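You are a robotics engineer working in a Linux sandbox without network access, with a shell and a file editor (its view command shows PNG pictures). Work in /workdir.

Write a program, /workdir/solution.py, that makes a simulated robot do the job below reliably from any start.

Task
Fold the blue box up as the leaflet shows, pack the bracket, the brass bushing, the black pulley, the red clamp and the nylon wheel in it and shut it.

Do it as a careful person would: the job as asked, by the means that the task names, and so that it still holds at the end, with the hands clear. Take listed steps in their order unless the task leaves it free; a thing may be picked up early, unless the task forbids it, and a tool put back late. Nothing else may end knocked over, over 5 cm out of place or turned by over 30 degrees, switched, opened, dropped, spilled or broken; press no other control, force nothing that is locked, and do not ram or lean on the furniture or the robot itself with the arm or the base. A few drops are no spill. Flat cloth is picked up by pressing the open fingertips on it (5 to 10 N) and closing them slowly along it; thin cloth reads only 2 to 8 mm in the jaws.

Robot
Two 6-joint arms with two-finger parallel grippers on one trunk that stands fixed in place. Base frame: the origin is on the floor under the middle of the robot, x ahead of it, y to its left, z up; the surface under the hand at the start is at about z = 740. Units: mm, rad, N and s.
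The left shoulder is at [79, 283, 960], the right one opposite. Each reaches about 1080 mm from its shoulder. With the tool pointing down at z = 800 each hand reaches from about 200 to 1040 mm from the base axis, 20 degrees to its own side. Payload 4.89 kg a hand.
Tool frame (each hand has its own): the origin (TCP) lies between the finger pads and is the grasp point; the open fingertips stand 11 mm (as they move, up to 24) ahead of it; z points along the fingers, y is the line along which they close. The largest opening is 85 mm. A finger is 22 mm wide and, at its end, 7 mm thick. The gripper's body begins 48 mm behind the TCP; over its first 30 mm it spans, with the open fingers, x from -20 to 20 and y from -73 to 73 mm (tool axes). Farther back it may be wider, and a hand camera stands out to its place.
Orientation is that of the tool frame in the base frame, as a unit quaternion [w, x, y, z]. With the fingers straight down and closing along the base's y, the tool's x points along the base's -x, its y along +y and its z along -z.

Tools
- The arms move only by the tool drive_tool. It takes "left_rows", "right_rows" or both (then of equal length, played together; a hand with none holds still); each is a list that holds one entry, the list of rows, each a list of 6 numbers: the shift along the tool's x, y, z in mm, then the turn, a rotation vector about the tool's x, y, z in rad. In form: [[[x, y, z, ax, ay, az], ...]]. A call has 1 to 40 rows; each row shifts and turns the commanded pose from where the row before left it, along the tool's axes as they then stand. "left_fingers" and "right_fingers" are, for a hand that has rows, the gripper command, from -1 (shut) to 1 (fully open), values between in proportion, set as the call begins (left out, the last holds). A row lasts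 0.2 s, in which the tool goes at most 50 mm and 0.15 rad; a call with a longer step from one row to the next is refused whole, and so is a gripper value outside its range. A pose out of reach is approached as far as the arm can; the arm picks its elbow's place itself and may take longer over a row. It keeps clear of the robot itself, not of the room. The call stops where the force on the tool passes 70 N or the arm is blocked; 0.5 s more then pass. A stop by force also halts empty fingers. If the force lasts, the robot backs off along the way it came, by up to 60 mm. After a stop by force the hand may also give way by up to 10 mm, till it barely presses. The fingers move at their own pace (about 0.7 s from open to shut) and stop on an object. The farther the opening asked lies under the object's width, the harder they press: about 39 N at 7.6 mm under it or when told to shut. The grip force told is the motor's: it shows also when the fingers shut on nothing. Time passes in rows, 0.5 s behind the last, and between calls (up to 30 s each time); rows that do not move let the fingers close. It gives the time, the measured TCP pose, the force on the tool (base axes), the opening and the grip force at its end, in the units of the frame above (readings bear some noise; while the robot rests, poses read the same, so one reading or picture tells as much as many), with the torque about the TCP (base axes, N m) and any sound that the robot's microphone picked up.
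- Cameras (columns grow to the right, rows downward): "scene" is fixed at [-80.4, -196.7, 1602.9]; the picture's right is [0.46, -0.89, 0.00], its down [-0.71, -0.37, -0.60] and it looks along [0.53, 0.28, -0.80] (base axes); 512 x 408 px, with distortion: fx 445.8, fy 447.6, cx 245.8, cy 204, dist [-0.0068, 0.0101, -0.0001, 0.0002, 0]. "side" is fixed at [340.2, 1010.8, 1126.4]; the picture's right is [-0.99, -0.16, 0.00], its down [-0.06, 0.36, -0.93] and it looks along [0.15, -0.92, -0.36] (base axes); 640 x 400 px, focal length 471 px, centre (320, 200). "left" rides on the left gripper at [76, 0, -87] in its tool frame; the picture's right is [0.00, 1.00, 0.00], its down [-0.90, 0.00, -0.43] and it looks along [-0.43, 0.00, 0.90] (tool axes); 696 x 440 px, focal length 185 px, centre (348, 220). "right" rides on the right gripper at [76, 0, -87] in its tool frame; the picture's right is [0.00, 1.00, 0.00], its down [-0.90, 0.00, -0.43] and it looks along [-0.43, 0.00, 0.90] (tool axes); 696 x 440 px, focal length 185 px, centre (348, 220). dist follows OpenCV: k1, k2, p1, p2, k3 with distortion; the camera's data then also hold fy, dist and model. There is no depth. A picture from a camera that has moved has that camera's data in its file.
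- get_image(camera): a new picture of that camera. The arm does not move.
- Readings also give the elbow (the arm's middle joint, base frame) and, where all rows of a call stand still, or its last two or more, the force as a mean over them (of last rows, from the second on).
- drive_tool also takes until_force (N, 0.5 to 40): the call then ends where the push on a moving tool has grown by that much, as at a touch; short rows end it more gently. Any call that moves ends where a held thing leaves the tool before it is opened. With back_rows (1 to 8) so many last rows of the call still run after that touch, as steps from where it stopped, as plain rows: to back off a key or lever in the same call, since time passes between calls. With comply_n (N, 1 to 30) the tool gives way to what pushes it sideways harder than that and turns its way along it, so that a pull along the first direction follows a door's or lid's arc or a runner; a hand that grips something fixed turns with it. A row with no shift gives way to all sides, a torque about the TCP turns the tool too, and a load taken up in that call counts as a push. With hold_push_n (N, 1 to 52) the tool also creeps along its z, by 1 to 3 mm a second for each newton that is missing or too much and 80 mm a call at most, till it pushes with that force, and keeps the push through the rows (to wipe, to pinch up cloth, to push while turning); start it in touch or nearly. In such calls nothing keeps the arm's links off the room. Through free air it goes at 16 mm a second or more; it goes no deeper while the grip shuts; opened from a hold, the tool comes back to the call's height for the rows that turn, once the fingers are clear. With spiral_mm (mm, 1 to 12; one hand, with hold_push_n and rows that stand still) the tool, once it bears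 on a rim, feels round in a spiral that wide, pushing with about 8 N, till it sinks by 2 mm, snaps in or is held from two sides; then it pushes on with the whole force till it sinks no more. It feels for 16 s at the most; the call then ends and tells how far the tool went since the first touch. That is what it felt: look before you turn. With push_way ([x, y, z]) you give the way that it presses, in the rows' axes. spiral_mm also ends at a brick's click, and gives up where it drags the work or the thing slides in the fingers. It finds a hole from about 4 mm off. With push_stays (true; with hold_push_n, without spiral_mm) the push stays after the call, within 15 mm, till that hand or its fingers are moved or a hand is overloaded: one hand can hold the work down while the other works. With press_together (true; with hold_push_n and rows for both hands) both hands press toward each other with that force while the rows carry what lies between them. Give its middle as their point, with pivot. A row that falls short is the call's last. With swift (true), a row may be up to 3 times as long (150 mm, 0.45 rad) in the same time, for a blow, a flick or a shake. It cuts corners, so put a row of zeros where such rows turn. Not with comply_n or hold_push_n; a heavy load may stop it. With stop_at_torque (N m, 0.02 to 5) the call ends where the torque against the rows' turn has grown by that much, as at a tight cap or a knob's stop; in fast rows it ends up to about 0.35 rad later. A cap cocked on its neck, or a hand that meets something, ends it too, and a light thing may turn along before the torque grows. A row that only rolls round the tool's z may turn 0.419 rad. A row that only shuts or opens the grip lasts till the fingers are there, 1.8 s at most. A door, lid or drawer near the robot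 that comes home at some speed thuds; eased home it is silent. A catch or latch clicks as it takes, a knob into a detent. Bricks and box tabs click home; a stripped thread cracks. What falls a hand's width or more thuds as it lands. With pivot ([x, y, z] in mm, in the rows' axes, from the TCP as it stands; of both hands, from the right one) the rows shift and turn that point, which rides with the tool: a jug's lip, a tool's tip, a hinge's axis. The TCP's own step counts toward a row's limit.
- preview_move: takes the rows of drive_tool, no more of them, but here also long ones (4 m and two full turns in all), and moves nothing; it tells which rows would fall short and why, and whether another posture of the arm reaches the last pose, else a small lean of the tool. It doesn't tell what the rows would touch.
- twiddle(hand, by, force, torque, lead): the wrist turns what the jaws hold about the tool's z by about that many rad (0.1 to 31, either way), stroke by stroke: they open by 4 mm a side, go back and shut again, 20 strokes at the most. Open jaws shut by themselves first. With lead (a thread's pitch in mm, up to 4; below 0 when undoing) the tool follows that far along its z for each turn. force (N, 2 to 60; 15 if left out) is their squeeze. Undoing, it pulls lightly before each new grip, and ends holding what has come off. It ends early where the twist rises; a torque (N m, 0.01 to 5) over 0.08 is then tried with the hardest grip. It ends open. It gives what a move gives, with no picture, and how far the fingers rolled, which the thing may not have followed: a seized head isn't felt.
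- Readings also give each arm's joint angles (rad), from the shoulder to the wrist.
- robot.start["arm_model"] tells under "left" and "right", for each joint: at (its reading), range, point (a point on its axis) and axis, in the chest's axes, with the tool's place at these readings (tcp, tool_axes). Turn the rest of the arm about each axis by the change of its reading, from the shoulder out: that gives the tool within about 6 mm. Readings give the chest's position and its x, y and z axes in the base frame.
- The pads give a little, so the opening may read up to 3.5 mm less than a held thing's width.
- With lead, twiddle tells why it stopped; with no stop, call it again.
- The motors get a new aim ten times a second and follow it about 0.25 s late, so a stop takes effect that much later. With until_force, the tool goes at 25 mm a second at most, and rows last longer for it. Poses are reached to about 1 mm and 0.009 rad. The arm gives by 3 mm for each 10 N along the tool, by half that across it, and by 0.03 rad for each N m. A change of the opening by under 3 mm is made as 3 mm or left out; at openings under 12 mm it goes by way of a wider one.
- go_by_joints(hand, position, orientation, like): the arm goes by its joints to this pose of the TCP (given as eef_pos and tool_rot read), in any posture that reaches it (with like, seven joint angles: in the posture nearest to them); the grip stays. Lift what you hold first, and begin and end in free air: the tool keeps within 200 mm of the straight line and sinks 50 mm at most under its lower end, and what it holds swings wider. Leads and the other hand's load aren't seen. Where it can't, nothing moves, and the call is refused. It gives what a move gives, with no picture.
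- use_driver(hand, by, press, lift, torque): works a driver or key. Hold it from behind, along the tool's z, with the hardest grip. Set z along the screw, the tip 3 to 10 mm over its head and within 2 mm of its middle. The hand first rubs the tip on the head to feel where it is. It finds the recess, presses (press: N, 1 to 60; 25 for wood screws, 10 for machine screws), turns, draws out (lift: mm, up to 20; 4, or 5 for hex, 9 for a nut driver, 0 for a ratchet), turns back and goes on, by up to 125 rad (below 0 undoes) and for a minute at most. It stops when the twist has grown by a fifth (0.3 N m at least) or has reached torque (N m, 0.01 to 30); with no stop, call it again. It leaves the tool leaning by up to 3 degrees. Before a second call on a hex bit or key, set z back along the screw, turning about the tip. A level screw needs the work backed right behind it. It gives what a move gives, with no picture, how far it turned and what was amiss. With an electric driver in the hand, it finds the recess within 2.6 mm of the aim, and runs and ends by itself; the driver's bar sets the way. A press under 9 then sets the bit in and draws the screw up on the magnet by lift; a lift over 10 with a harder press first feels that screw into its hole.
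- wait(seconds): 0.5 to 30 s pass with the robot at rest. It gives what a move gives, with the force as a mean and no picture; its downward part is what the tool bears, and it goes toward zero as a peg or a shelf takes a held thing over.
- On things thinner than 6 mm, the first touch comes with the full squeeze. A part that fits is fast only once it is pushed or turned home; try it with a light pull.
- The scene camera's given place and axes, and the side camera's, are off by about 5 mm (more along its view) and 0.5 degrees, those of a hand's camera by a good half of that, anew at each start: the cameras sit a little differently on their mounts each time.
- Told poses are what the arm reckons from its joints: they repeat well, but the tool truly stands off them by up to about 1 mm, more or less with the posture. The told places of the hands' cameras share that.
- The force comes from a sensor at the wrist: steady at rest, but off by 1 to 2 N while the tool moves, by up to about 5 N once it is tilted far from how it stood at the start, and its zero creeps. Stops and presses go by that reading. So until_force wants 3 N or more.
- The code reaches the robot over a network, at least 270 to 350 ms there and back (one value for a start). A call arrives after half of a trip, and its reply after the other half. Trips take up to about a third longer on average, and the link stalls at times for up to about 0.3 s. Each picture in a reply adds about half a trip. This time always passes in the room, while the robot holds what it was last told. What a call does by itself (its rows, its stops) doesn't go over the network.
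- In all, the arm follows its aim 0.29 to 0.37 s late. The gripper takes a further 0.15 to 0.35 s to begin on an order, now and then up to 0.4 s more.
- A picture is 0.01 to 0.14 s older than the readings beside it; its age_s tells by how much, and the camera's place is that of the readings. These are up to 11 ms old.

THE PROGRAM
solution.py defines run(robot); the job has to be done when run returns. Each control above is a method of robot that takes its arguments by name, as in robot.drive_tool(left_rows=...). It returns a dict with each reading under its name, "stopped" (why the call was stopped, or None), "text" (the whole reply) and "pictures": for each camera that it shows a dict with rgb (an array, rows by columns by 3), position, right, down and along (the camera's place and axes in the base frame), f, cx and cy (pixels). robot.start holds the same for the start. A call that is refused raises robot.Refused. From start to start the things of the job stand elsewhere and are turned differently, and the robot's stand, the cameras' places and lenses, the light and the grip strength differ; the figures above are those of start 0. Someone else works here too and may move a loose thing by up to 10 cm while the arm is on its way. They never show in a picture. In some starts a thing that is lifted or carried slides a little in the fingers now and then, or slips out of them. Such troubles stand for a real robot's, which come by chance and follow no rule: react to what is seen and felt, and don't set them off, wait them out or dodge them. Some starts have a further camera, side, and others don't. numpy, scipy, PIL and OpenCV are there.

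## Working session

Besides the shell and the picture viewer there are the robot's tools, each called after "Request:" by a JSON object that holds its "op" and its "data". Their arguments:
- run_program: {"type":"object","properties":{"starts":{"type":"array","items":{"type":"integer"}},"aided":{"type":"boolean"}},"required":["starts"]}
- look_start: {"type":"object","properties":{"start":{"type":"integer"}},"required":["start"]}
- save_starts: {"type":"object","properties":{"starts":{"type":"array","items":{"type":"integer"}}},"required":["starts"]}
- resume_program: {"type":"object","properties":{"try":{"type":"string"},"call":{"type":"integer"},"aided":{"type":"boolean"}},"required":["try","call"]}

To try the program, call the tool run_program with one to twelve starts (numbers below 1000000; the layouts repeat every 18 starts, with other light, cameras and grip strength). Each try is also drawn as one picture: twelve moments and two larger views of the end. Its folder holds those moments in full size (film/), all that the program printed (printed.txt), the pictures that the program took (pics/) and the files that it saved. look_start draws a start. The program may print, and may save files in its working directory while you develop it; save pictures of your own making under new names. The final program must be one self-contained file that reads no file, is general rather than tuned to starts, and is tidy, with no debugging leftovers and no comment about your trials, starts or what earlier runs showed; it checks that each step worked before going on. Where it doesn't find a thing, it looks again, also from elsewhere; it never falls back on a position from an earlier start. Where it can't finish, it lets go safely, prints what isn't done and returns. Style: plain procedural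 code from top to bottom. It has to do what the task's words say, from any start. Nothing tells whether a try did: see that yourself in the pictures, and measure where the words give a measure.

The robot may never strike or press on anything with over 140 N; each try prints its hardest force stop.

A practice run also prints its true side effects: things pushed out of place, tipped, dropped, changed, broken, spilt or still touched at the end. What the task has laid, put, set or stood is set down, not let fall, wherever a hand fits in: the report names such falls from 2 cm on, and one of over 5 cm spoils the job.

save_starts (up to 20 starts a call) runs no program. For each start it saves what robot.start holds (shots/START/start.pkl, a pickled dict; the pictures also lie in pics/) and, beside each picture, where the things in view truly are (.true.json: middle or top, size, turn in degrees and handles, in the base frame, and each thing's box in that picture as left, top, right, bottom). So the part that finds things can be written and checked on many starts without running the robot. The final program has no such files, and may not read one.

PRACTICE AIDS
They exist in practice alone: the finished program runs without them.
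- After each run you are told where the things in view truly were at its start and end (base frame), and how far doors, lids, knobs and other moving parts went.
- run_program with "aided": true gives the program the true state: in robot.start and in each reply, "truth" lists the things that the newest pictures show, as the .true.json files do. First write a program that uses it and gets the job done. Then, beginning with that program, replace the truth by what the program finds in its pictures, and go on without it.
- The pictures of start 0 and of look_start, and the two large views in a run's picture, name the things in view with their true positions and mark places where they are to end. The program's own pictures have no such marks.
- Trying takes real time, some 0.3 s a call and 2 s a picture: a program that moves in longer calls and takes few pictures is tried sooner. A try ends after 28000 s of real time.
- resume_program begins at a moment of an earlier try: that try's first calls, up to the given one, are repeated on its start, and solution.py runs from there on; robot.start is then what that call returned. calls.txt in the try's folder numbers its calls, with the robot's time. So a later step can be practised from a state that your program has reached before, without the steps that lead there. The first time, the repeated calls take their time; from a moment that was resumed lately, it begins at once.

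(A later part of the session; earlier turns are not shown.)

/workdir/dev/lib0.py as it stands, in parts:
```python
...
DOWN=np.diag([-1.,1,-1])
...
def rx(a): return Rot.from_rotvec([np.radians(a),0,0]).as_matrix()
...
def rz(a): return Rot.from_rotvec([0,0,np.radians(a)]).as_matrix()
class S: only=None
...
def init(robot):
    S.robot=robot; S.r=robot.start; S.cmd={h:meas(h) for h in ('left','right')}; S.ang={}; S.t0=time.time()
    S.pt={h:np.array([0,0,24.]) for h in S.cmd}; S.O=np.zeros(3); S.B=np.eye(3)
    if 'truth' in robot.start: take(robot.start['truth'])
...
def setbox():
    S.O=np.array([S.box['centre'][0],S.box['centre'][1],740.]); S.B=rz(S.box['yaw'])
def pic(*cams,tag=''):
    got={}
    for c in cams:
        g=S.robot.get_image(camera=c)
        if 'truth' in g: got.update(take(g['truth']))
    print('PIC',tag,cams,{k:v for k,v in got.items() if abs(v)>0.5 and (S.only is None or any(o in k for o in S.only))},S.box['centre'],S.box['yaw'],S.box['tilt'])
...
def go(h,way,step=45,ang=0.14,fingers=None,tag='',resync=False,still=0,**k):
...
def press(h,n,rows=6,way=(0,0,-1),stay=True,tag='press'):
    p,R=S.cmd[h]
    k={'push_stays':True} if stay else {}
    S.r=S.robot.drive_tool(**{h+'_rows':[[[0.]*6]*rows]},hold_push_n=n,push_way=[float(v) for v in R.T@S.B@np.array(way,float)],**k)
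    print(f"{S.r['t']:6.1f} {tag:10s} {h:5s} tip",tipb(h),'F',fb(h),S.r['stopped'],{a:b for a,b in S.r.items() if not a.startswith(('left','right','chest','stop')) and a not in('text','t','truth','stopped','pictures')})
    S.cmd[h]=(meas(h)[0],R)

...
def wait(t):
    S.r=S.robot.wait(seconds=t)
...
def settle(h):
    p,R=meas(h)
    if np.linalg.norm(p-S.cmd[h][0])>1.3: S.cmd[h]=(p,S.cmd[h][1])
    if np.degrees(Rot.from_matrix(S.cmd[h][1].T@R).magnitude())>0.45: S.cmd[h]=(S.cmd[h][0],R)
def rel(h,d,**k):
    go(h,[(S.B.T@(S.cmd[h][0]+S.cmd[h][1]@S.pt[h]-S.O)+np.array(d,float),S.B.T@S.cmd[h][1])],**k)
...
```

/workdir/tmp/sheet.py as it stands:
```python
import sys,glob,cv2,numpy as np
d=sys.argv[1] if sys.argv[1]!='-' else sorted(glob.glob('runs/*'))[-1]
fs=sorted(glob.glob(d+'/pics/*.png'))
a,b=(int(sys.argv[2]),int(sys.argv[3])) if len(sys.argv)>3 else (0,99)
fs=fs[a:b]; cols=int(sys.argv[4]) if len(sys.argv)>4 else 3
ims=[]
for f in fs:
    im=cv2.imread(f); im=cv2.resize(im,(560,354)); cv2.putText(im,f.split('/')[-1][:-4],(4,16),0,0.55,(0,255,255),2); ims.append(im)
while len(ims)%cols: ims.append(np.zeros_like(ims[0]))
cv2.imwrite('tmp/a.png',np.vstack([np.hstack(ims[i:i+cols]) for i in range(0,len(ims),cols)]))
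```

```bash
cd /workdir && cat $(ls -d runs/* | tail -1)/printed.txt | cut -c1-200 | grep -v "^PIC.*{}" 
```

```text
PIC  ('right',) {'left lid wing': 76.7, 'right lid wing': 103.5, 'left back ear': 93.7, 'right back ear': 91.3, 'right side': 89.1} [480.0, 54.0, 742.0] 1.0 0
{'name': 'blue box', 'centre': [480.0, 54.0, 742.0], 'size': [183.0, 173.0, 3.0], 'yaw': 1.0, 'tilt': 0, 'foot_top_z': [740.0, 743.0]}
 382.7 up         right tip [110.5 235.  117.4] err [-0.1 -0.2 -0.1] rot [-0. -0.  0.] F [ 0.3 -0.5 -0.4] w 60.4  
 386.0            right tip [100.4  60.4 159.8] err [ 0.4  0.5 -0.2] rot [ 0.2  0.1 -0.1] F [-1.3 -0.8 -1.4] w 60.4  
 387.8 up         left  tip [-29.8 228.9 115.4] err [  0.3  -1.8 -11.8] rot [ 0.2  0.4 -0.1] F [ 2.7 -0.6 -1. ] w 0.0  
 391.1            left  tip [-119.1  260.5  139.7] err [ 0.8  0.4 -0.3] rot [-0.2 -0.1  0.3] F [0.7 0.6 0.2] w 0.0  
 394.5            right tip [ 29.6 219.5  19. ] err [-0.4 -0.4 -0.8] rot [-0.   0.3 -0.1] F [-1.  -1.  -0.9] w 0.0  
 395.9            right tip [ 29.6 219.5   8.6] err [-0.4 -0.4 -1.2] rot [-0.   0.3 -0.1] F [-1.2 -1.1 -0.8] w 0.0  
 398.0 press      right tip [ 29.6 219.7   7.5] F [-9.9 -8.1 40.8] None {}
 399.8            left  tip [-117.8  233.6   30.6] err [-0.3  0.6  0.6] rot [0.  0.  0.1] F [0.9 0.8 0.5] w 60.0  
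 403.4 over166    left  tip [-57.1 232.6  12.2] err [ 0.5 -0.4  1.9] rot [ 0.  -0.3  0.1] F [-0.  -0.9  4.1] w 60.0  
PIC  ('left',) {'left lid wing': 161.6, 'right lid wing': 103.4, 'right back ear': 91.3, 'left back ear': 93.6, 'right side': 89.1} [480.0, 54.0, 742.0] 1.0 0
 414.3            left  tip [-107.   232.6  119.8] err [ 0.4 -0.4 -0.2] rot [ 0.  -0.1  0.1] F [ 0.2  0.9 -0.2] w 60.0  
PIC  ('left',) {'right lid wing': 103.4, 'left lid wing': 96.2, 'right back ear': 91.3, 'left back ear': 93.6, 'right side': 89.1} [480.0, 54.0, 742.0] 1.0 0
 418.2            left  tip [  0.6 369.5 140.6] err [ 0.6 -0.6  0.6] rot [ 0.1  0.1 -0.1] F [ 0.2  0.6 -0.4] w 60.0  
 419.7 up         right tip [ 29.4 219.1  45.8] err [ -0.1  -0.2 -21.4] rot [-0.1  0.3 -0.2] F [-0.7 -1.  -1.7] w 0.0  
 421.7            right tip [  0.2 190.4  20.4] err [0.2 0.5 0.7] rot [-0.1  0.3 -0.2] F [-1.1 -1.3 -0.9] w 0.0  
 423.1            right tip [  0.2 190.5  10.2] err [0.2 0.6 0.5] rot [-0.1  0.3 -0.2] F [-1.1 -1.1 -1. ] w 0.0  
 425.2 press      right tip [  0.3 190.5   7.5] F [-9.1 -7.6 39.4] None {}
 426.6            left  tip [  0.1 347.5  91. ] err [ 0.2 -0.5  1. ] rot [0.1 0.1 0.4] F [0.7 0.5 0. ] w 84.8  
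 427.9            left  tip [  0.8 348.2   2.6] err [0.9 0.1 0.6] rot [0.1 0.1 0.4] F [ 0.1 -0.   0.1] w 84.8  
 430.3 touch      left  tip [  0.7 348.4  -0.5] F [0.7 1.  3.8] None []
 432.9 lift1      left  tip [  0.9 334.7  20.4] err [0.9 5.  1.8] rot [-0.   0.8  0.2] F [-0.5 18.5  5. ] w 85.2  
 436.4 lift2      left  tip [  0.7 317.4  32. ] err [0.7 1.1 0. ] rot [-0.1  0.2  0.2] F [ 0.8  4.7 -0.2] w 84.8  
PIC  ('left',) {'lid flap': 65.1, 'right lid wing': 103.4, 'left lid wing': 96.2, 'right back ear': 91.2, 'left back ear': 93.6, 'left side': 90.1, 'right side': 89.1} [481.0, 55.0, 742.0] 1.0 0
 440.3 over168    left  tip [  0.8 267.   10.3] err [0.9 0.  0.7] rot [-0.1  0.1  0.4] F [0.8 1.1 2.7] w 85.2  
PIC  ('left',) {'lid flap': 166.2, 'right lid wing': 103.4, 'left lid wing': 96.2, 'right back ear': 91.2, 'left back ear': 93.6, 'left side': 90.1, 'right side': 89.1} [481.0, 55.0, 742.0] 1.0 0
 452.4            left  tip [  0.1 319.1 120.2] err [0.2 0.  0.2] rot [-0.2  0.1  0.4] F [ 0.   0.2 -0.1] w 84.8  
PIC  ('left',) {'right lid wing': 103.4, 'left lid wing': 96.2, 'right back ear': 91.2, 'lid flap': 99.6, 'left back ear': 93.6, 'left side': 90.1, 'right side': 89.1} [481.0, 55.0, 742.0] 1.0 0
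 454.6 up         right tip [ -0.9 189.3 117.3] err [ -0.1   0.  -20.1] rot [-0.2  0.1 -0.1] F [-1.2 -1.3 -2. ] w 0.0  
 457.1            right tip [ 15.2 -10.1  19.9] err [ 0.3 -0.1  0.1] rot [-0.2  0.1 -0.1] F [-1.2 -0.9 -0.7] w 0.0  
 458.5            right tip [ 15.2 -10.2  10.2] err [ 0.3 -0.2  0.4] rot [-0.2  0.1 -0.1] F [-1.2 -1.  -0.9] w 0.0  
 460.7 press      right tip [15.4 -9.9  7.6] F [-8.9 -2.4 30.4] None {}
PIC  ('left',) {'right side': 89.1, 'left side': 90.1, 'lid flap': 99.6, 'right back ear': 91.2, 'left back ear': 93.6} [481.0, 55.0, 741.0] 1.0 0
 467.3            left  tip [-85.9 251.   70.2] err [ 0.1  0.6 -0.4] rot [-0.   0.2  0.2] F [ 3.4 -0.7 -1.3] w 34.0  
PIC  ('left',) {'left lid wing': 96.2, 'right side': 89.1, 'lid flap': 99.6, 'left side': 90.1} [481.0, 55.0, 741.0] 1.0 0
 469.2            left  tip [-85.7 204.8  31.1] err [ 0.3  0.3 -0.9] rot [-0.1 -0.1  0.2] F [ 3.4 -0.3 -1.5] w 34.0  
 471.8            left  tip [-85.9 205.3  31.4] err [ 0.1  0.8 -0.6] rot [-0.3 -0.3  0.1] F [ 2.8 -0.4 -1.4] w 2.8  
 476.6            left  tip [-86.   56.3 119.6] err [-0.   0.4  0.2] rot [ 0.1 -0.8  0.1] F [-3.8  4.7  4.8] w 2.8  
PIC  ('left',) {'left lid wing': 90.1, 'right side': 89.1, 'left back ear': 93.6, 'left side': 90.1} [482.0, 55.0, 741.0] 1.0 0
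 485.9            left  tip [-85.6 149.2 106.7] err [0.4 0.9 0.2] rot [-0.  -0.6  0.3] F [0.8 3.6 4.3] w 2.8  
 489.1            left  tip [-86.1 148.8 107.3] err [-0.1  0.5  0.8] rot [ 0.1 -0.5  0.4] F [0.7 0.1 0. ] w 30.0  
PIC  ('left',) {'left lid wing': 89.6, 'right side': 89.1, 'left back ear': 93.6, 'left side': 90.1} [482.0, 55.0, 741.0] 1.0 0
 490.9            left  tip [-85.9 155.6 184.3] err [ 0.1  0.3 -1.9] rot [-0.1 -0.1 -0.1] F [ 0.4 -0.  -0.3] w 30.0  
PIC  ('left',) {'right side': 89.1, 'left lid wing': 89.6, 'left side': 90.1, 'right back ear': 91.2, 'lid flap': 99.6} [482.0, 55.0, 741.0] 1.0 0
 495.4            left  tip [-19.9 330.  258.5] err [ 0.2 -0.  -1.5] rot [ 0.1 -0.   0.2] F [ 0.2  0.2 -0.3] w 30.0  
 497.2 up         right tip [ 14.4 -10.3  95.4] err [  0.1  -0.2 -12.1] rot [-0.2  0.1 -0.1] F [-1.3 -1.  -1.8] w 0.0  
 500.8            right tip [ 420.3 -150.3  129.9] err [ 0.3 -0.4 -0.1] rot [-0.2 -0.  -0. ] F [0.9 2.4 1.2] w 85.2  
PIC  ('right',) {'lid flap': 99.6, 'left side': 90.1, 'left lid wing': 89.6, 'right lid wing': 103.3, 'right side': 89.1} [483.0, 55.0, 741.0] 1.0 0
 503.8            right tip [ 317.5 -206.5    4. ] err [-0.5 -0.5  0. ] rot [0.  0.1 0. ] F [ 0.1 -0.1  0.6] w 58.4  
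 506.4            right tip [ 317.6 -206.5    4. ] err [-0.4 -0.5  0. ] rot [0.  0.1 0. ] F [ 0.  -0.4  0.6] w 36.0  
 508.3            right tip [ 317.8 -206.3   90.5] err [-0.2 -0.3  0.5] rot [0.  0.1 0. ] F [ 0.4 -0.4 -0.9] w 36.0  
bracket [-0.28, -0.52, -0.58]
 511.5            right tip [-0.2 36.1 14.7] err [-0.2  0.2 -0.3] rot [0.2 0.1 0.1] F [ 0.5 -0.2  0.2] w 36.0  
 513.2            right tip [ 0.4 36.2  7.1] err [0.4 0.2 2.1] rot [0.1 0.1 0.1] F [ 0.4 -0.   1.2] w 36.0 stopped in row 3 (right hand): the force on the tool changed by as much as was asked; the  
 515.4            right tip [ 0.4 36.2  7.1] err [0. 0. 0.] rot [0.1 0.1 0.1] F [ 0.4 -0.   0.6] w 46.4  
 517.0 up         right tip [-0.4 36.  97.6] err [-0.8 -0.2  0.5] rot [0.1 0.  0.1] F [ 0.3 -0.2 -0.2] w 46.4  
PIC  ('right',) {'left back ear': 93.6, 'right back ear': 91.2, 'back wall': 40.6, 'left side': 90.1, 'right side': 89.1} [483.0, 55.0, 741.0] 1.0 0
 520.2            right tip [359.6 -72.6   5.1] err [-0.4 -0.6  1.1] rot [ 0.   0.1 -0.1] F [ 0.2 -0.2  0.3] w 54.4  
 522.5            right tip [359.7 -72.5   4.7] err [-0.3 -0.5  0.7] rot [-0.1  0.1 -0.1] F [ 0.2 -0.2  0.1] w 22.4  
 524.6            right tip [360.  -72.5  90.5] err [ 0.  -0.5  0.5] rot [-0.1  0.1  0. ] F [ 0.6  0.2 -0.9] w 22.4  
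brass bushing [0.05, -0.18, -0.37]
 526.9            right tip [-54.9  35.9  14.8] err [-1.  -0.  -0.2] rot [ 0.2 -0.1 -0. ] F [ 0.2  0.1 -0.4] w 22.4  
 528.6            right tip [-54.7  36.    7.9] err [-0.8  0.1  2.9] rot [ 0.2 -0.1 -0. ] F [ 0.3 -0.   1.1] w 22.4 stopped in row 3 (right hand): the force on the tool changed by as much as was asked
 531.0            right tip [-54.7  36.    7.9] err [0. 0. 0.] rot [ 0.2 -0.1 -0. ] F [0.5 0.1 0.6] w 42.4  
 532.6 up         right tip [-54.4  36.2  98.2] err [0.3 0.2 0.3] rot [ 0.1 -0.1 -0. ] F [ 0.4 -0.3 -0.3] w 42.4  
PIC  ('right',) {'left back ear': 93.6, 'left side': 90.1, 'back wall': 40.6, 'left lid wing': 89.6, 'right back ear': 91.2, 'lid flap': 99.6} [483.0, 55.0, 741.0] 1.0 0
 536.2            right tip [ 378.  -138.5    4.4] err [ 0.  -0.5  0.4] rot [-0.1  0.1  0. ] F [0.2 0.  0.3] w 66.4  
 538.6            right tip [ 378.  -138.3    4.5] err [ 0.  -0.3  0.5] rot [-0.1  0.1  0. ] F [0.3 0.1 0.3] w 43.2  
 540.6            right tip [ 378.3 -138.4   90.5] err [ 0.3 -0.4  0.5] rot [-0.1  0.1  0. ] F [ 0.3  0.1 -0.9] w 43.2  
black pulley [-0.2, -0.17, -0.23]
 543.1            right tip [-34.7 -26.3  14.9] err [ 0.2 -0.3 -0.1] rot [ 0.  -0.2  0.1] F [ 0.6 -0.  -0.3] w 43.2  
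 544.9            right tip [-34.4 -26.2   7.5] err [ 0.5 -0.2  2.5] rot [ 0.  -0.2  0.1] F [ 0.7 -0.   0.2] w 43.2 stopped in row 3 (right hand): the force on the tool changed by as much as was asked
 547.0            right tip [-34.4 -26.2   7.6] err [0.  0.  0.1] rot [ 0.  -0.2  0.1] F [ 0.9 -0.2  0.4] w 54.0  
 548.6 up         right tip [-34.6 -26.7  97.9] err [-0.2 -0.5  0.4] rot [ 0.  -0.2  0.1] F [ 0.6  0.4 -0.1] w 54.0  
PIC  ('right',) {'left side': 90.1, 'left back ear': 93.6, 'right side': 89.1, 'lid flap': 99.6, 'back wall': 40.6, 'right back ear': 91.2} [483.0, 55.0, 741.0] 1.0 0
 552.6            right tip [444.5 -87.2   4.3] err [-0.5 -0.3  0.3] rot [-0.  -0.2  0. ] F [0.2 0.3 0.2] w 48.0  
 555.0            right tip [444.4 -87.2   4.4] err [-0.6 -0.3  0.4] rot [-0.  -0.2  0.2] F [0.3 0.2 0.3] w 26.0  
 556.9            right tip [444.6 -87.3  90.3] err [-0.4 -0.2  0.3] rot [0.  0.2 0.2] F [ 0.2 -0.1 -1. ] w 26.0  
red clamp [-0.07, -0.3, -0.47]
 560.3            right tip [53.4 36.1 14.9] err [-0.6  0.1 -0.1] rot [-0.1 -0.  -0. ] F [ 0.1 -0.2 -0.2] w 26.0  
 562.0            right tip [53.3 36.   7.3] err [-0.7 -0.   2.3] rot [-0.1 -0.  -0.1] F [0.7 0.6 0.3] w 26.0 stopped in row 3 (right hand): the force on the tool changed by as much as was asked; the 
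 563.9            right tip [53.3 36.   7.3] err [0. 0. 0.] rot [-0.1 -0.  -0.1] F [0.5 0.6 0.1] w 36.4  
 565.5 up         right tip [53.6 35.9 97.3] err [ 0.3 -0.1  0. ] rot [-0.1 -0.  -0.1] F [ 0.2 -0.2 -0.6] w 36.4  
PIC  ('right',) {'right back ear': 91.2, 'right side': 89.1, 'back wall': 40.6, 'right lid wing': 103.3, 'left back ear': 93.6, 'lid flap': 99.6} [483.0, 55.0, 741.0] 1.0 0
 569.3            right tip [ 485.  -194.     4.4] err [0.  0.  0.4] rot [ 0.1  0.1 -0.1] F [ 0.6 -0.3  0.6] w 58.4  
 571.4            right tip [ 485.  -193.9    4.5] err [0.  0.1 0.5] rot [ 0.1  0.1 -0.1] F [ 0.6 -0.3  0.5] w 36.0  
 573.3            right tip [ 485.1 -193.9   90.3] err [0.1 0.1 0.3] rot [ 0.1  0.1 -0.1] F [ 0.4 -0.2 -0.8] w 36.0  
nylon wheel [-0.04, -0.27, -0.52]
 576.2            right tip [ 35.6 -25.5  15.2] err [0.6 0.5 0.2] rot [-0.1 -0.  -0. ] F [ 0.4  0.3 -0.2] w 36.0  
 577.9            right tip [ 34.8 -25.8   7.5] err [-0.1  0.2  2.5] rot [-0.1  0.1 -0. ] F [0.4 0.2 0.2] w 36.0 stopped in row 3 (right hand): the force on the tool changed by as much as was asked; t
 580.1            right tip [ 34.9 -25.8   7.5] err [0. 0. 0.] rot [-0.1 -0.  -0. ] F [0.3 0.1 0.1] w 45.6  
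 581.6 up         right tip [ 35.2 -25.8  97.6] err [ 0.3 -0.   0.1] rot [-0.1 -0.  -0. ] F [ 0.5  0.2 -0.6] w 45.6  
PIC  ('right',) {'right side': 89.1, 'right back ear': 91.2, 'left side': 90.1, 'lid flap': 99.6, 'back wall': 40.6, 'left back ear': 93.6} [483.0, 55.0, 741.0] 1.0 0
{'bracket': [482.0, 91.0, 752.0], 'brass bushing': [427.0, 90.0, 753.0], 'black pulley': [448.0, 28.0, 752.0], 'red clamp': [536.0, 92.0, 752.0], 'nylon wheel': [517.0, 29.0, 753.0]}
```

```bash
cd /workdir && tail -2 runs/028_start1/calls.txt; cat > dev/e23.py <<'EOF'
def run(robot):
    init(robot); pic('right'); setbox(); print(S.box)
    S.only=('back wall','lid','side')
    h='left'
    RH=rx(45)@rz(90)@DOWN
    S.pt['right']=np.array([11.,0,24])
    go('right',[([92,-35,110],RH),([92,-35,57],RH)],fingers=-1)
    press('right',8)
    R=rz(-90)@DOWN
    S.pt[h]=np.array([11.,0,24])
    go(h,[([0,300,200],R)],fingers=-1); pic(h)
    def A(a): return ([0,86.5+214*np.cos(np.radians(a)),214*np.sin(np.radians(a))-25],R)
    def B(f,s=138):
        f=np.radians(f); return ([0,86.5-s*np.sin(f)+1.4*np.cos(f),50.9+s*np.cos(f)+1.4*np.sin(f)],R)
    go(h,[([0,300,90],R)]+[A(a) for a in range(35,91,5)],still=1); pic(h,'right')
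    go(h,[B(f) for f in range(0,41,10)],still=1); pic(h,'right')
    go(h,[B(45)],still=1,until_force=10); pic(h,'right')
    rel('right',(0,-70,40)); settle('right')
    S.pt['right']=np.array([0,0,0.])
    go('right',[([0,-200,90],rx(45)@rz(-90)@DOWN)],fingers=1); pic(h,'right')
    for f in (55,65,71,75,79,83,87,90):
        go(h,[B(f)],step=5,still=1,until_force=12); pic(h,'right')
        if S.r['stopped']: break
EOF
cat dev/lib0.py dev/e23.py > solution.py
```

```text
252 581.6 s drive_tool
253 582.0 s get_image
```

Request:
{"op": "resume_program", "data": {"try": "028_start1", "call": 252, "aided": true}}

```text
start 1: the program ran to its end; ended at 633 s after 42 calls; force stops 0; side effects: parts box lid is still touched; picture: runs/029_start1/film.png
truly, at the start (base frame, mm): blue box middle [433.0, 171.0, 741.0], turned 1.0 degrees; bracket middle [318.0, -206.0, 749.0], turned 0.0 degrees; blue box inside top [433.0, 172.0, 743.0], turned 1.0 degrees; brass bushing middle [360.0, -72.0, 750.0], turned 18.0 degrees; black pulley middle [378.0, -138.0, 749.0], turned 129.0 degrees; red clamp middle [445.0, -87.0, 749.0], turned -112.0 degrees; nylon wheel middle [485.0, -194.0, 750.0], turned 177.0 degrees; box leaflet middle [723.0, 253.0, 873.0], turned -78.0 degrees; blue box right side middle [549.0, 173.0, 741.0], turned to 0.0 degrees (shut 90.0, open 0.0); blue box right front ear middle [551.0, 60.0, 741.0], turned to -0.0 degrees (shut 90.0, open 0.0); blue box front wall middle [435.0, 59.0, 741.0], turned to -0.0 degrees (shut 90.0, open 0.0); blue box right back ear middle [547.0, 283.0, 741.0], turned to 0.0 degrees (shut 90.0, open 0.0); blue box wall top middle [435.0, 32.0, 741.0], turned to -0.0 degrees (shut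 90.0, open 0.0); blue box inner wall middle [436.0, 4.0, 741.0], turned to 0.0 degrees (shut 90.0, open 0.0); green work shirt middle [535.0, -544.0, 781.0], its own corners (two of the hem, then the upper outer ends) [[399.0, -500.0, 742.0], [535.0, -526.0, 741.0], [449.0, -620.0, 743.0], [465.0, -465.0, 741.0]], the middle of its top edge [674.0, -553.0, 749.0], 13% lying open; blue box back wall middle [431.0, 282.0, 741.0], turned to -0.0 degrees (shut 90.0, open 0.0)
truly, at the end (base frame, mm): blue box middle [484.0, 52.0, 741.0], turned 1.0 degrees; bracket middle [483.0, 89.0, 752.0], turned 1.0 degrees; blue box inside top [484.0, 54.0, 743.0], turned 1.0 degrees; brass bushing middle [428.0, 88.0, 753.0], turned 24.0 degrees; black pulley middle [449.0, 25.0, 752.0], turned 131.0 degrees; red clamp middle [537.0, 90.0, 752.0], turned -179.0 degrees; nylon wheel middle [519.0, 27.0, 753.0], turned 178.0 degrees; blue box wall top middle [485.0, -31.0, 791.0], turned to 88.7 degrees (shut 90.0, open 0.0); blue box lid flap middle [485.0, -21.0, 772.0], turned to 99.4 degrees (shut 90.0, open 0.0); blue box front wall middle [485.0, -35.0, 766.0], turned to 89.4 degrees (shut 90.0, open 0.0); blue box lid middle [484.0, 57.0, 791.0], turned to 88.9 degrees (shut 90.0, open 0.0); blue box right lid wing middle [566.0, 55.0, 773.0], turned to 103.2 degrees (shut 90.0, open 0.0); blue box left lid wing middle [397.0, 52.0, 772.0], turned to 89.6 degrees (shut 90.0, open 0.0); blue box left side middle [392.0, 51.0, 766.0], turned to 90.0 degrees (shut 90.0, open 0.0); blue box right side middle [576.0, 54.0, 766.0], turned to 89.1 degrees (shut 90.0, open 0.0); blue box back wall middle [482.0, 139.0, 766.0], turned to 90.5 degrees (shut 90.0, open 0.0)
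truly, parts that move: blue box right side turns from 90 (shut) to 0 (open) degrees: 0 at the start, 0 to 89.1 on the way, 89.1 at the end; blue box right front ear turns from 90 (shut) to 0 (open) degrees: -0 at the start, -0 to -0 on the way, -0 at the end; blue box front wall turns from 90 (shut) to 0 (open) degrees: -0 at the start, -0 to 89.4 on the way, 89.4 at the end; blue box right back ear turns from 90 (shut) to 0 (open) degrees: 0 at the start, 0 to 91.3 on the way, 91.3 at the end; blue box wall top turns from 90 (shut) to 0 (open) degrees: -0 at the start, -0 to 88.8 on the way, 88.7 at the end; blue box inner wall turns from 90 (shut) to 0 (open) degrees: 0 at the start, 0 to 90.5 on the way, 90.5 at the end; blue box back wall turns from 90 (shut) to 0 (open) degrees: -0 at the start, -0.2 to 90.5 on the way, 90.5 at the end; blue box lid turns from 90 (shut) to 0 (open) degrees: 0.1 at the start, -0.1 to 89 on the way, 88.9 at the end
 -0.2  1.1] rot [-0.   0.1  0.3] F [-1.5 -1.5 -1.5] w 85.2  
PIC  ('left', 'right') {'lid flap': 99.6, 'lid': 49.2, 'right lid wing': 103.3, 'left lid wing': 89.6, 'left side': 90.0, 'right side': 89.1} [484.0, 52.0, 741.0] 1.0 0
 613.3            left  tip [ -1.  -25.4 131.3] err [-0.8  0.3  0.1] rot [ 0.2  0.1 -0.1] F [ 0.7  0.9 -0.2] w 0.0  
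PIC  ('left', 'right') {'lid flap': 99.5, 'lid': 58.1, 'right lid wing': 103.3, 'left lid wing': 89.6, 'left side': 90.0, 'right side': 89.1} [484.0, 52.0, 741.0] 1.0 0
 616.5            left  tip [ -1.1 -37.6 111.1] err [-1.   0.4  0.6] rot [ 0.1  0.1 -0.1] F [0.6 1.1 0.5] w 0.0  
PIC  ('left', 'right') {'lid flap': 99.5, 'lid': 66.9, 'right lid wing': 103.3, 'left lid wing': 89.6, 'left side': 90.0, 'right side': 89.1} [484.0, 52.0, 741.0] 1.0 0
 619.2            left  tip [ -1.4 -43.4  97.6] err [-1.2  0.1  0.4] rot [ 0.2  0.1 -0.2] F [0.6 0.9 0.2] w 0.0  
PIC  ('left', 'right') {'lid flap': 99.5, 'lid': 72.3, 'right lid wing': 103.3, 'left lid wing': 89.6, 'left side': 90.0, 'right side': 89.1} [484.0, 52.0, 741.0] 1.0 0
 621.8            left  tip [ -1.3 -46.1  88.6] err [-1.2  0.3  0.6] rot [ 0.2  0.1 -0.1] F [0.2 1.  0.1] w 0.0  
PIC  ('left', 'right') {'lid flap': 99.5, 'lid': 75.7, 'right lid wing': 103.3, 'left lid wing': 89.6, 'left side': 90.0, 'right side': 89.1} [484.0, 52.0, 741.0] 1.0 0
 624.4            left  tip [ -1.1 -48.5  79.4] err [-1.   0.2  0.8] rot [ 0.2  0.  -0.1] F [ 0.2  0.5 -0.1] w 0.0  
PIC  ('left', 'right') {'lid flap': 99.5, 'lid': 79.3, 'right lid wing': 103.3, 'left lid wing': 89.6, 'left side': 90.0, 'right side': 89.1} [484.0, 52.0, 741.0] 1.0 0
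 626.9            left  tip [ -1.6 -49.6  69.5] err [-1.5  0.6  0.4] rot [ 0.2  0.1 -0.1] F [0.2 0.5 0. ] w 0.0  
PIC  ('left', 'right') {'lid flap': 99.5, 'lid': 82.9, 'right lid wing': 103.2, 'left lid wing': 89.6, 'left side': 90.0, 'right side': 89.1} [484.0, 52.0, 741.0] 1.0 0
 629.4            left  tip [ -2.  -50.8  59.9] err [-1.9  0.5  0.4] rot [ 0.2  0.  -0.1] F [0.8 0.2 0.1] w 0.0  
PIC  ('left', 'right') {'lid flap': 99.4, 'lid': 86.5, 'left lid wing': 89.6, 'right lid wing': 103.2, 'left side': 90.0, 'right side': 89.1} [484.0, 52.0, 741.0] 1.0 0
 631.9            left  tip [ -1.4 -51.3  53.1] err [-1.3  0.2  0.8] rot [ 0.2  0.1 -0.1] F [0.1 0.7 0.4] w 0.0  
PIC  ('left', 'right') {'lid flap': 99.4, 'lid': 88.9, 'right lid wing': 103.2, 'left lid wing': 89.6, 'left side': 90.0, 'right side': 89.1} [484.0, 52.0, 741.0] 1.0 0
```

```bash
cd /workdir && python tmp/sheet.py - 6 99 4
```

```text
(no output)
```

View /workdir/tmp/a.png

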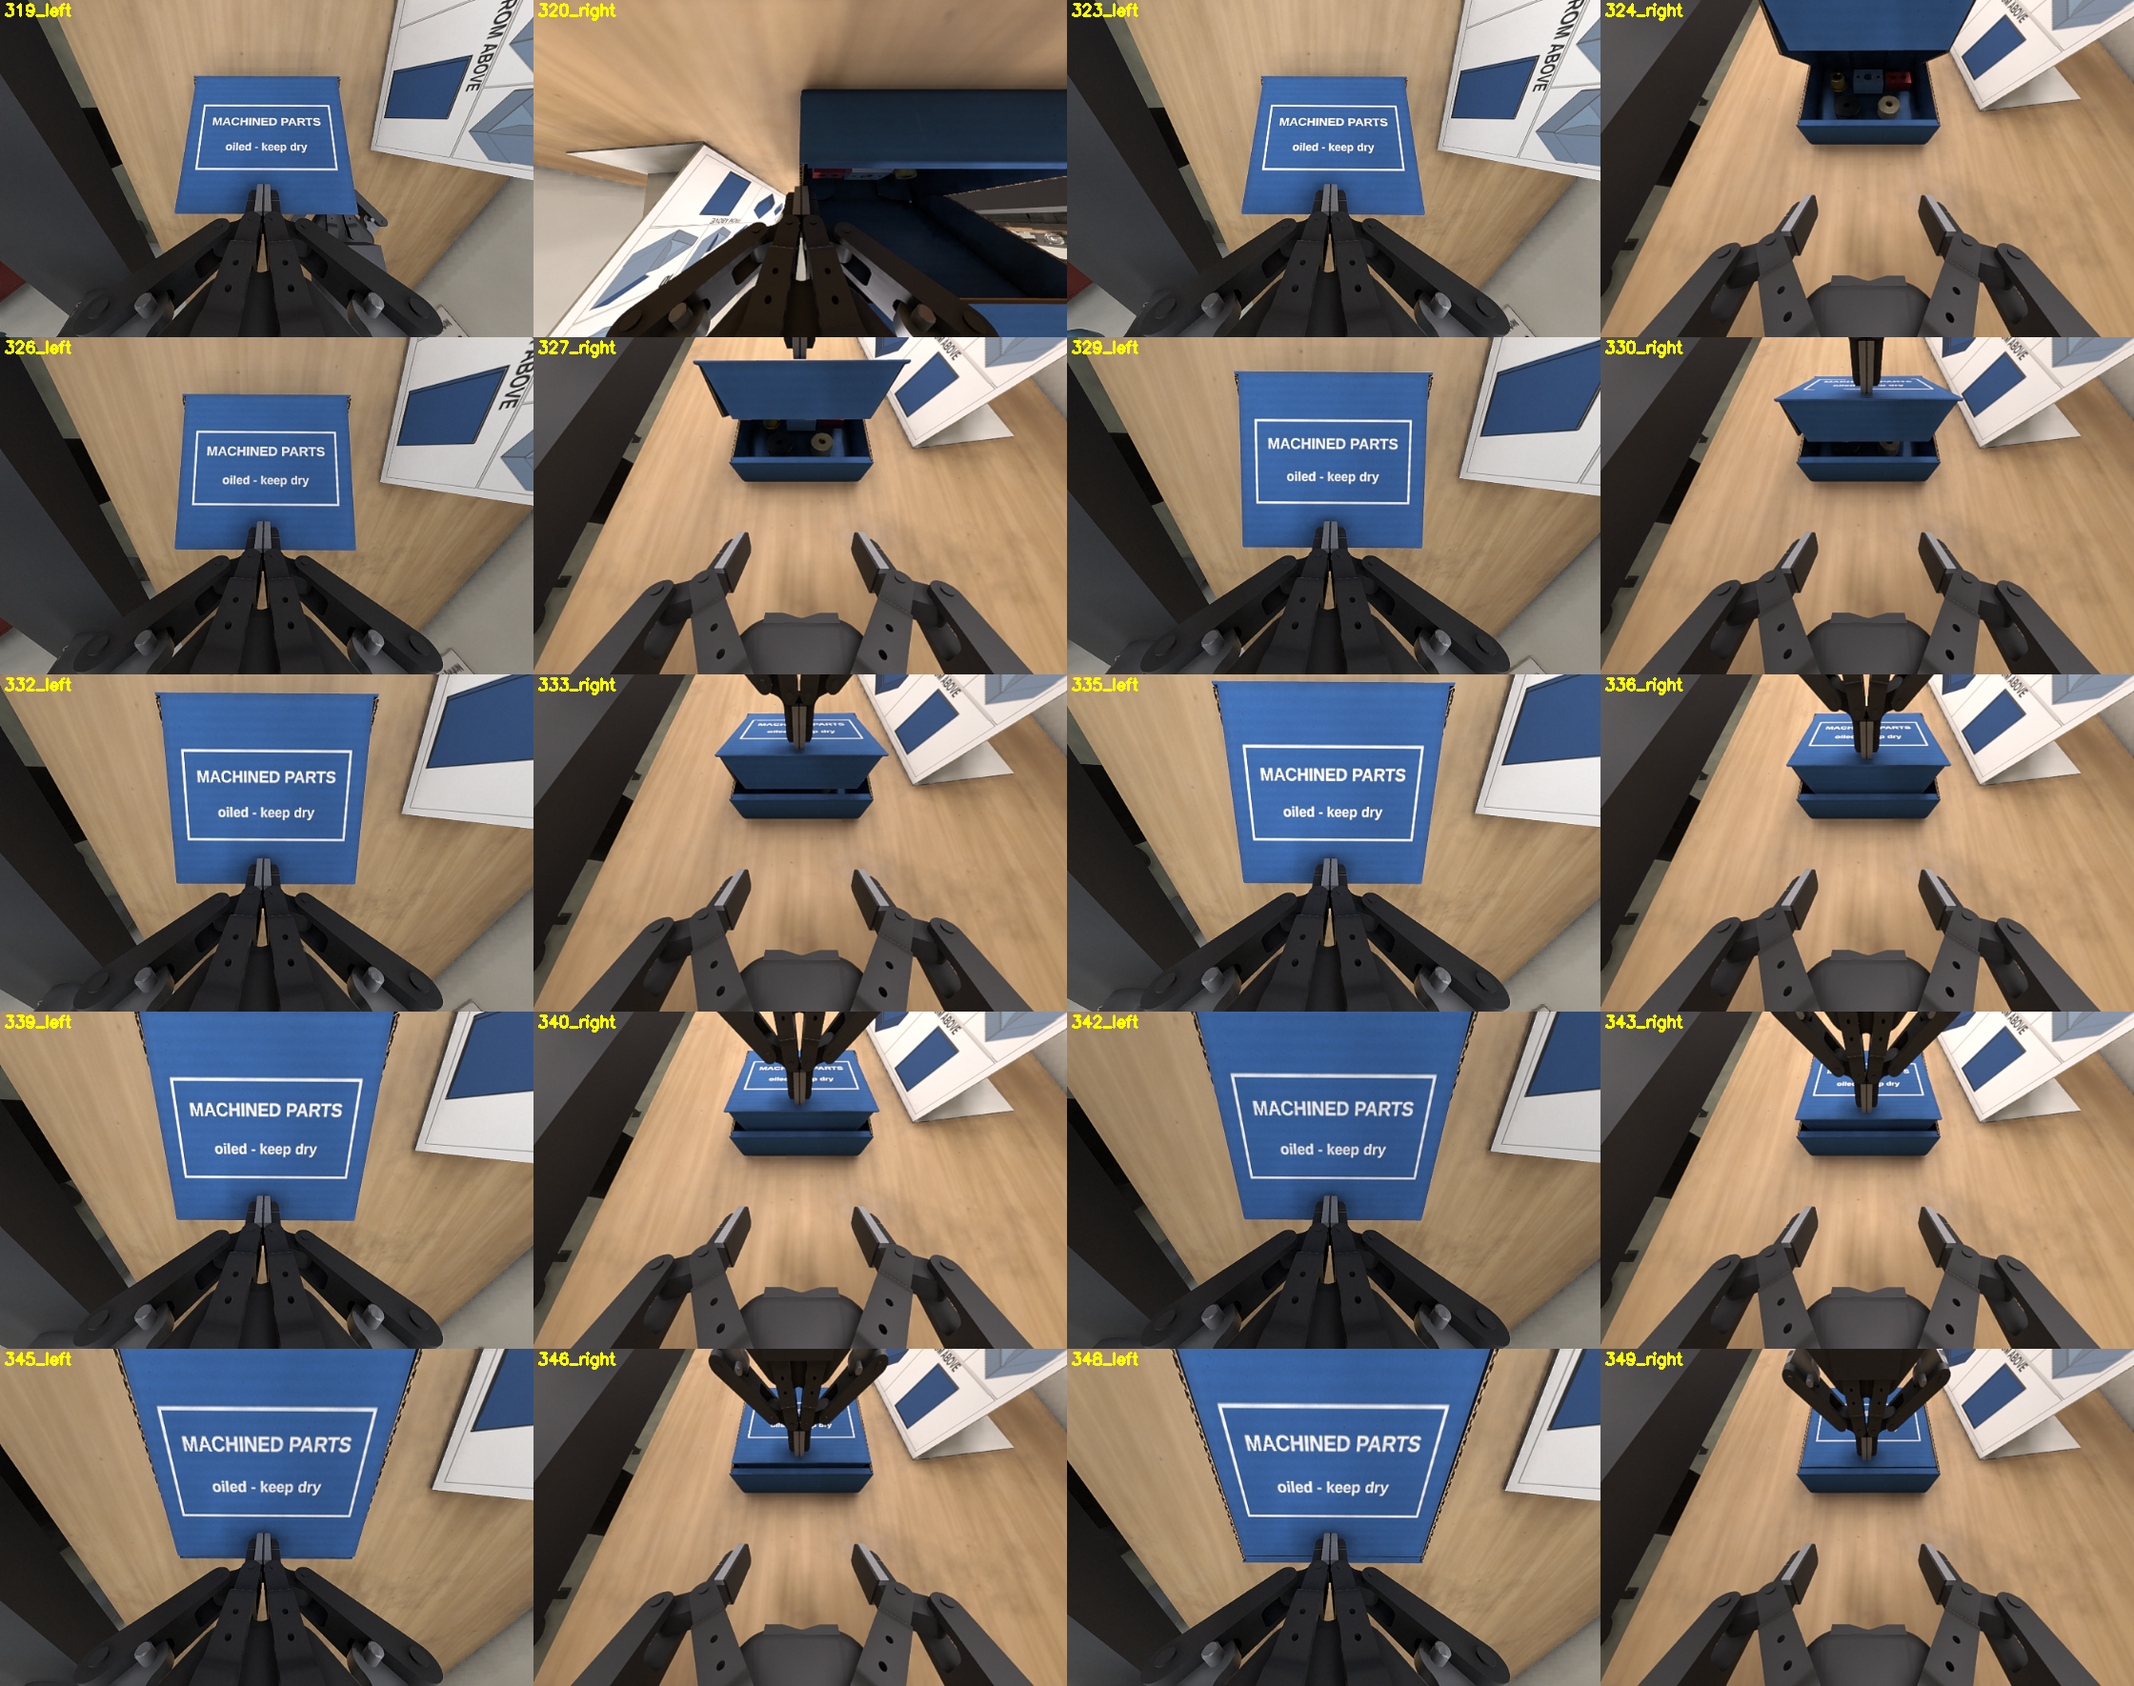

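```bash
cd /workdir && grep -i "heard\|click" runs/029_start1/printed.txt; head -20 runs/029_start1/printed.txt | cut -c1-200; tail -4 runs/029_start1/calls.txt; cat > dev/e24.py <<'EOF'
def run(robot):
    init(robot); pic('right'); setbox(); print(S.box)
    S.only=('back wall','lid','side')
    h='left'
    for n in (4,8,14):
        press(h,n,rows=6,stay=False); pic('right')
    wait(10)
    for d in (8,8,10,20,40):
        rel(h,(0,0,d),step=5,still=2); pic('right')
    wait(10); pic('right')
EOF
cat dev/lib0.py dev/e24.py > solution.py
```

```text
PIC  ('right',) {'wall top': 88.7, 'right side': 89.1, 'inner wall': 90.4, 'front wall': 89.4, 'right back ear': 91.2, 'left side': 90.1, 'lid flap': 99.6, 'back wall': 40.6, 'left back ear': 93.6} [4
{'name': 'blue box', 'centre': [483.0, 55.0, 741.0], 'size': [183.0, 173.0, 3.0], 'yaw': 1.0, 'tilt': 0, 'foot_top_z': [740.0, 743.0]}
 586.1            right tip [ 91.1 -35.4  57.3] err [-0.9 -0.4  0.4] rot [0.  0.1 0.4] F [-1.8 -1.7 -1.6] w 0.0  
 588.3 press      right tip [ 91.8 -34.9  49.9] F [-3.6 -1.9  9.4] None {}
 591.7            left  tip [ -1.3 299.3 200.3] err [-1.2 -0.7  0.3] rot [ 0.2  0.1 -0.1] F [ 0.4 -0.  -0.4] w 0.0  
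PIC  ('left',) {'right side': 89.1, 'lid flap': 99.6, 'back wall': 40.5, 'right lid wing': 103.3} [483.0, 55.0, 741.0] 1.0 0
 596.4            left  tip [ -1.4  86.  189.5] err [-1.3 -0.6  0.5] rot [ 0.1  0.1 -0.1] F [ 0.3  1.2 -1.5] w 0.0  
PIC  ('left', 'right') {'lid flap': 99.6, 'right side': 89.1, 'lid': 7.8, 'right lid wing': 103.3, 'left lid wing': 89.6} [484.0, 52.0, 741.0] 1.0 0
 599.6            left  tip [ -2.   -1.1 158.1] err [-1.9 -0.   0.6] rot [ 0.1  0.1 -0.1] F [ 0.6  1.2 -0.1] w 0.0  
PIC  ('left', 'right') {'lid flap': 99.6, 'right lid wing': 103.3, 'right side': 89.1, 'lid': 44.5, 'left lid wing': 89.6} [484.0, 52.0, 741.0] 1.0 0
 602.2            left  tip [ -1.9 -10.6 149.7] err [-1.8 -0.6  0.2] rot [ 0.2  0.1 -0.1] F [0.3 1.6 0.1] w 0.0  
PIC  ('left', 'right') {'lid flap': 99.6, 'right lid wing': 103.3, 'right side': 89.1, 'lid': 49.2, 'left lid wing': 89.6} [484.0, 52.0, 741.0] 1.0 0
 604.6            right tip [  91.7 -105.1   85.7] err [-0.1 -0.1 -4.1] rot [-0.1  0.1 -0.1] F [-2.1 -1.4 -2.2] w 0.0  
 610.2            right tip [   0.  -200.2   91.1] err [ 0.  -0.2  1.1] rot [-0.   0.1  0.3] F [-1.5 -1.5 -1.5] w 85.2  
PIC  ('left', 'right') {'lid flap': 99.6, 'lid': 49.2, 'right lid wing': 103.3, 'left lid wing': 89.6, 'left side': 90.0, 'right side': 89.1} [484.0, 52.0, 741.0] 1.0 0
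 613.3            left  tip [ -1.  -25.4 131.3] err [-0.8  0.3  0.1] rot [ 0.2  0.1 -0.1] F [ 0.7  0.9 -0.2] w 0.0  
PIC  ('left', 'right') {'lid flap': 99.5, 'lid': 58.1, 'right lid wing': 103.3, 'left lid wing': 89.6, 'left side': 90.0, 'right side': 89.1} [484.0, 52.0, 741.0] 1.0 0
 616.5            left  tip [ -1.1 -37.6 111.1] err [-1.   0.4  0.6] rot [ 0.1  0.1 -0.1] F [0.6 1.1 0.5] w 0.0  
PIC  ('left', 'right') {'lid flap': 99.5, 'lid': 66.9, 'right lid wing': 103.3, 'left lid wing': 89.6, 'left side': 90.0, 'right side': 89.1} [484.0, 52.0, 741.0] 1.0 0
 619.2            left  tip [ -1.4 -43.4  97.6] err [-1.2  0.1  0.4] rot [ 0.2  0.1 -0.2] F [0.6 0.9 0.2] w 0.0  
291 630.2 s get_image
292 631.9 s drive_tool
293 632.2 s get_image
294 632.7 s get_image
```

Request:
{"op": "resume_program", "data": {"try": "029_start1", "call": 292, "aided": true}}

```text
start 1: the program ran to its end; ended at 676 s after 20 calls; force stops 0; side effects: parts box lid is still touched; picture: runs/030_start1/film.png
truly, at the start (base frame, mm): blue box middle [433.0, 171.0, 741.0], turned 1.0 degrees; bracket middle [318.0, -206.0, 749.0], turned 0.0 degrees; blue box inside top [433.0, 172.0, 743.0], turned 1.0 degrees; brass bushing middle [360.0, -72.0, 750.0], turned 18.0 degrees; black pulley middle [378.0, -138.0, 749.0], turned 129.0 degrees; red clamp middle [445.0, -87.0, 749.0], turned -112.0 degrees; nylon wheel middle [485.0, -194.0, 750.0], turned 177.0 degrees; box leaflet middle [723.0, 253.0, 873.0], turned -78.0 degrees; blue box right side middle [549.0, 173.0, 741.0], turned to 0.0 degrees (shut 90.0, open 0.0); blue box right front ear middle [551.0, 60.0, 741.0], turned to -0.0 degrees (shut 90.0, open 0.0); blue box front wall middle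 [435.0, 59.0, 741.0], turned to -0.0 degrees (shut 90.0, open 0.0); blue box right back ear middle [547.0, 283.0, 741.0], turned to 0.0 degrees (shut 90.0, open 0.0); blue box wall top middle [435.0, 32.0, 741.0], turned to -0.0 degrees (shut 90.0, open 0.0); blue box inner wall middle [436.0, 4.0, 741.0], turned to 0.0 degrees (shut 90.0, open 0.0); green work shirt middle [535.0, -544.0, 781.0], its own corners (two of the hem, then the upper outer ends) [[399.0, -500.0, 742.0], [535.0, -526.0, 741.0], [449.0, -620.0, 743.0], [465.0, -465.0, 741.0]], the middle of its top edge [674.0, -553.0, 749.0], 13% lying open; blue box back wall middle [431.0, 282.0, 741.0], turned to -0.0 degrees (shut 90.0, open 0.0)
truly, at the end (base frame, mm): blue box middle [484.0, 52.0, 741.0], turned 1.0 degrees; bracket middle [484.0, 89.0, 752.0], turned 1.0 degrees; blue box inside top [484.0, 54.0, 743.0], turned 1.0 degrees; brass bushing middle [428.0, 88.0, 753.0], turned 24.0 degrees; black pulley middle [449.0, 25.0, 752.0], turned 131.0 degrees; red clamp middle [537.0, 89.0, 752.0], turned -179.0 degrees; nylon wheel middle [519.0, 27.0, 753.0], turned 178.0 degrees; blue box lid flap middle [485.0, -8.0, 844.0], turned to 99.3 degrees (shut 90.0, open 0.0); blue box lid middle [484.0, 71.0, 827.0], turned to 69.1 degrees (shut 90.0, open 0.0); blue box wall top middle [485.0, -31.0, 791.0], turned to 88.7 degrees (shut 90.0, open 0.0); blue box inner wall middle [485.0, -28.0, 767.0], turned to 90.5 degrees (shut 90.0, open 0.0); blue box front wall middle [486.0, -35.0, 766.0], turned to 89.4 degrees (shut 90.0, open 0.0); blue box right lid wing middle [567.0, 61.0, 812.0], turned to 103.2 degrees (shut 90.0, open 0.0); blue box left lid wing middle [397.0, 58.0, 811.0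], turned to 89.6 degrees (shut 90.0, open 0.0); blue box left side middle [393.0, 51.0, 766.0], turned to 90.0 degrees (shut 90.0, open 0.0); blue box right side middle [576.0, 53.0, 766.0], turned to 89.5 degrees (shut 90.0, open 0.0)
truly, parts that move: blue box right side turns from 90 (shut) to 0 (open) degrees: 0 at the start, 0 to 89.6 on the way, 89.5 at the end; blue box right front ear turns from 90 (shut) to 0 (open) degrees: -0 at the start, -0 to -0 on the way, -0 at the end; blue box front wall turns from 90 (shut) to 0 (open) degrees: -0 at the start, -0 to 89.4 on the way, 89.4 at the end; blue box right back ear turns from 90 (shut) to 0 (open) degrees: 0 at the start, 0 to 91.3 on the way, 91.3 at the end; blue box wall top turns from 90 (shut) to 0 (open) degrees: -0 at the start, -0 to 88.7 on the way, 88.7 at the end; blue box inner wall turns from 90 (shut) to 0 (open) degrees: 0 at the start, 0 to 90.5 on the way, 90.5 at the end; blue box back wall turns from 90 (shut) to 0 (open) degrees: -0 at the start, -0 to 40.6 on the way, 40.5 at the end; blue box left side turns from 90 (shut) to 0 (open) degrees: 90.1 at the start, 90 to 90.1 on the way, 90 at the end
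ing': 103.2, 'left lid wing': 89.6, 'left side': 90.0, 'right side': 89.1} [484.0, 52.0, 741.0] 1.0 0
{'name': 'blue box', 'centre': [484.0, 52.0, 741.0], 'size': [183.0, 173.0, 3.0], 'yaw': 1.0, 'tilt': 0, 'foot_top_z': [740.0, 743.0]}
 634.5 press      left  tip [ -2.2 -59.3  45.9] F [0.3 0.7 0.5] None {}
PIC  ('right',) {'lid flap': 99.4, 'lid': 92.0, 'right lid wing': 103.2, 'left lid wing': 89.6, 'left side': 90.0, 'right side': 89.5} [484.0, 52.0, 741.0] 1.0 0
 637.2 press      left  tip [ -2.1 -59.4  45.4] F [-1.1  1.7  6.7] None {}
PIC  ('right',) {'lid flap': 99.6, 'lid': 92.0, 'right lid wing': 103.2, 'left lid wing': 89.6, 'left side': 90.0, 'right side': 89.5} [484.0, 52.0, 741.0] 1.0 0
 639.9 press      left  tip [ -2.2 -59.3  45.1] F [-3.1  3.2 15.7] None {}
PIC  ('right',) {'lid flap': 100.0, 'lid': 92.0, 'right lid wing': 103.2, 'left lid wing': 89.6, 'left side': 90.0, 'right side': 89.5} [484.0, 52.0, 741.0] 1.0 0
 653.0            left  tip [ -2.4 -59.   46.6] err [-0.3  0.3 -6.5] rot [-0.2  0.2 -0. ] F [0.1 0.5 0.1] w 0.0  
PIC  ('right',) {'lid flap': 99.4, 'lid': 91.9, 'left lid wing': 89.6, 'right lid wing': 103.2, 'left side': 90.0, 'right side': 89.6} [484.0, 52.0, 741.0] 1.0 0
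 655.2            left  tip [ -2.5 -58.9  54.2] err [-0.4  0.4 -6.9] rot [-0.2  0.2 -0. ] F [ 0.4  0.9 -0.4] w 0.0  
PIC  ('right',) {'lid flap': 99.4, 'lid': 89.4, 'left lid wing': 89.6, 'right lid wing': 103.2, 'left side': 90.0, 'right side': 89.6} [484.0, 52.0, 741.0] 1.0 0
 657.4            left  tip [ -2.5 -59.   64.5] err [-0.4  0.3 -6.6] rot [-0.2  0.2 -0. ] F [ 0.9  0.9 -0.4] w 0.0  
PIC  ('right',) {'lid flap': 99.4, 'lid': 87.5, 'right lid wing': 103.2, 'left lid wing': 89.6, 'left side': 90.0, 'right side': 89.5} [484.0, 52.0, 741.0] 1.0 0
 660.2            left  tip [ -2.  -59.3  84.4] err [ 0.1 -0.  -6.7] rot [-0.2  0.2 -0. ] F [ 0.7  0.2 -0.3] w 0.0  
PIC  ('right',) {'lid flap': 99.4, 'lid': 81.9, 'right lid wing': 103.2, 'left lid wing': 89.6, 'left side': 90.0, 'right side': 89.5} [484.0, 52.0, 741.0] 1.0 0
 663.6            left  tip [ -2.  -59.2 124.2] err [ 0.1  0.1 -6.9] rot [-0.2  0.2 -0. ] F [ 0.6  0.4 -0.1] w 0.0  
PIC  ('right',) {'lid flap': 99.4, 'lid': 69.1, 'right lid wing': 103.2, 'left lid wing': 89.6, 'left side': 90.0, 'right side': 89.5} [484.0, 52.0, 741.0] 1.0 0
PIC  ('right',) {'lid flap': 99.3, 'lid': 69.1, 'right lid wing': 103.2, 'left lid wing': 89.6, 'left side': 90.0, 'right side': 89.5} [484.0, 52.0, 741.0] 1.0 0
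```

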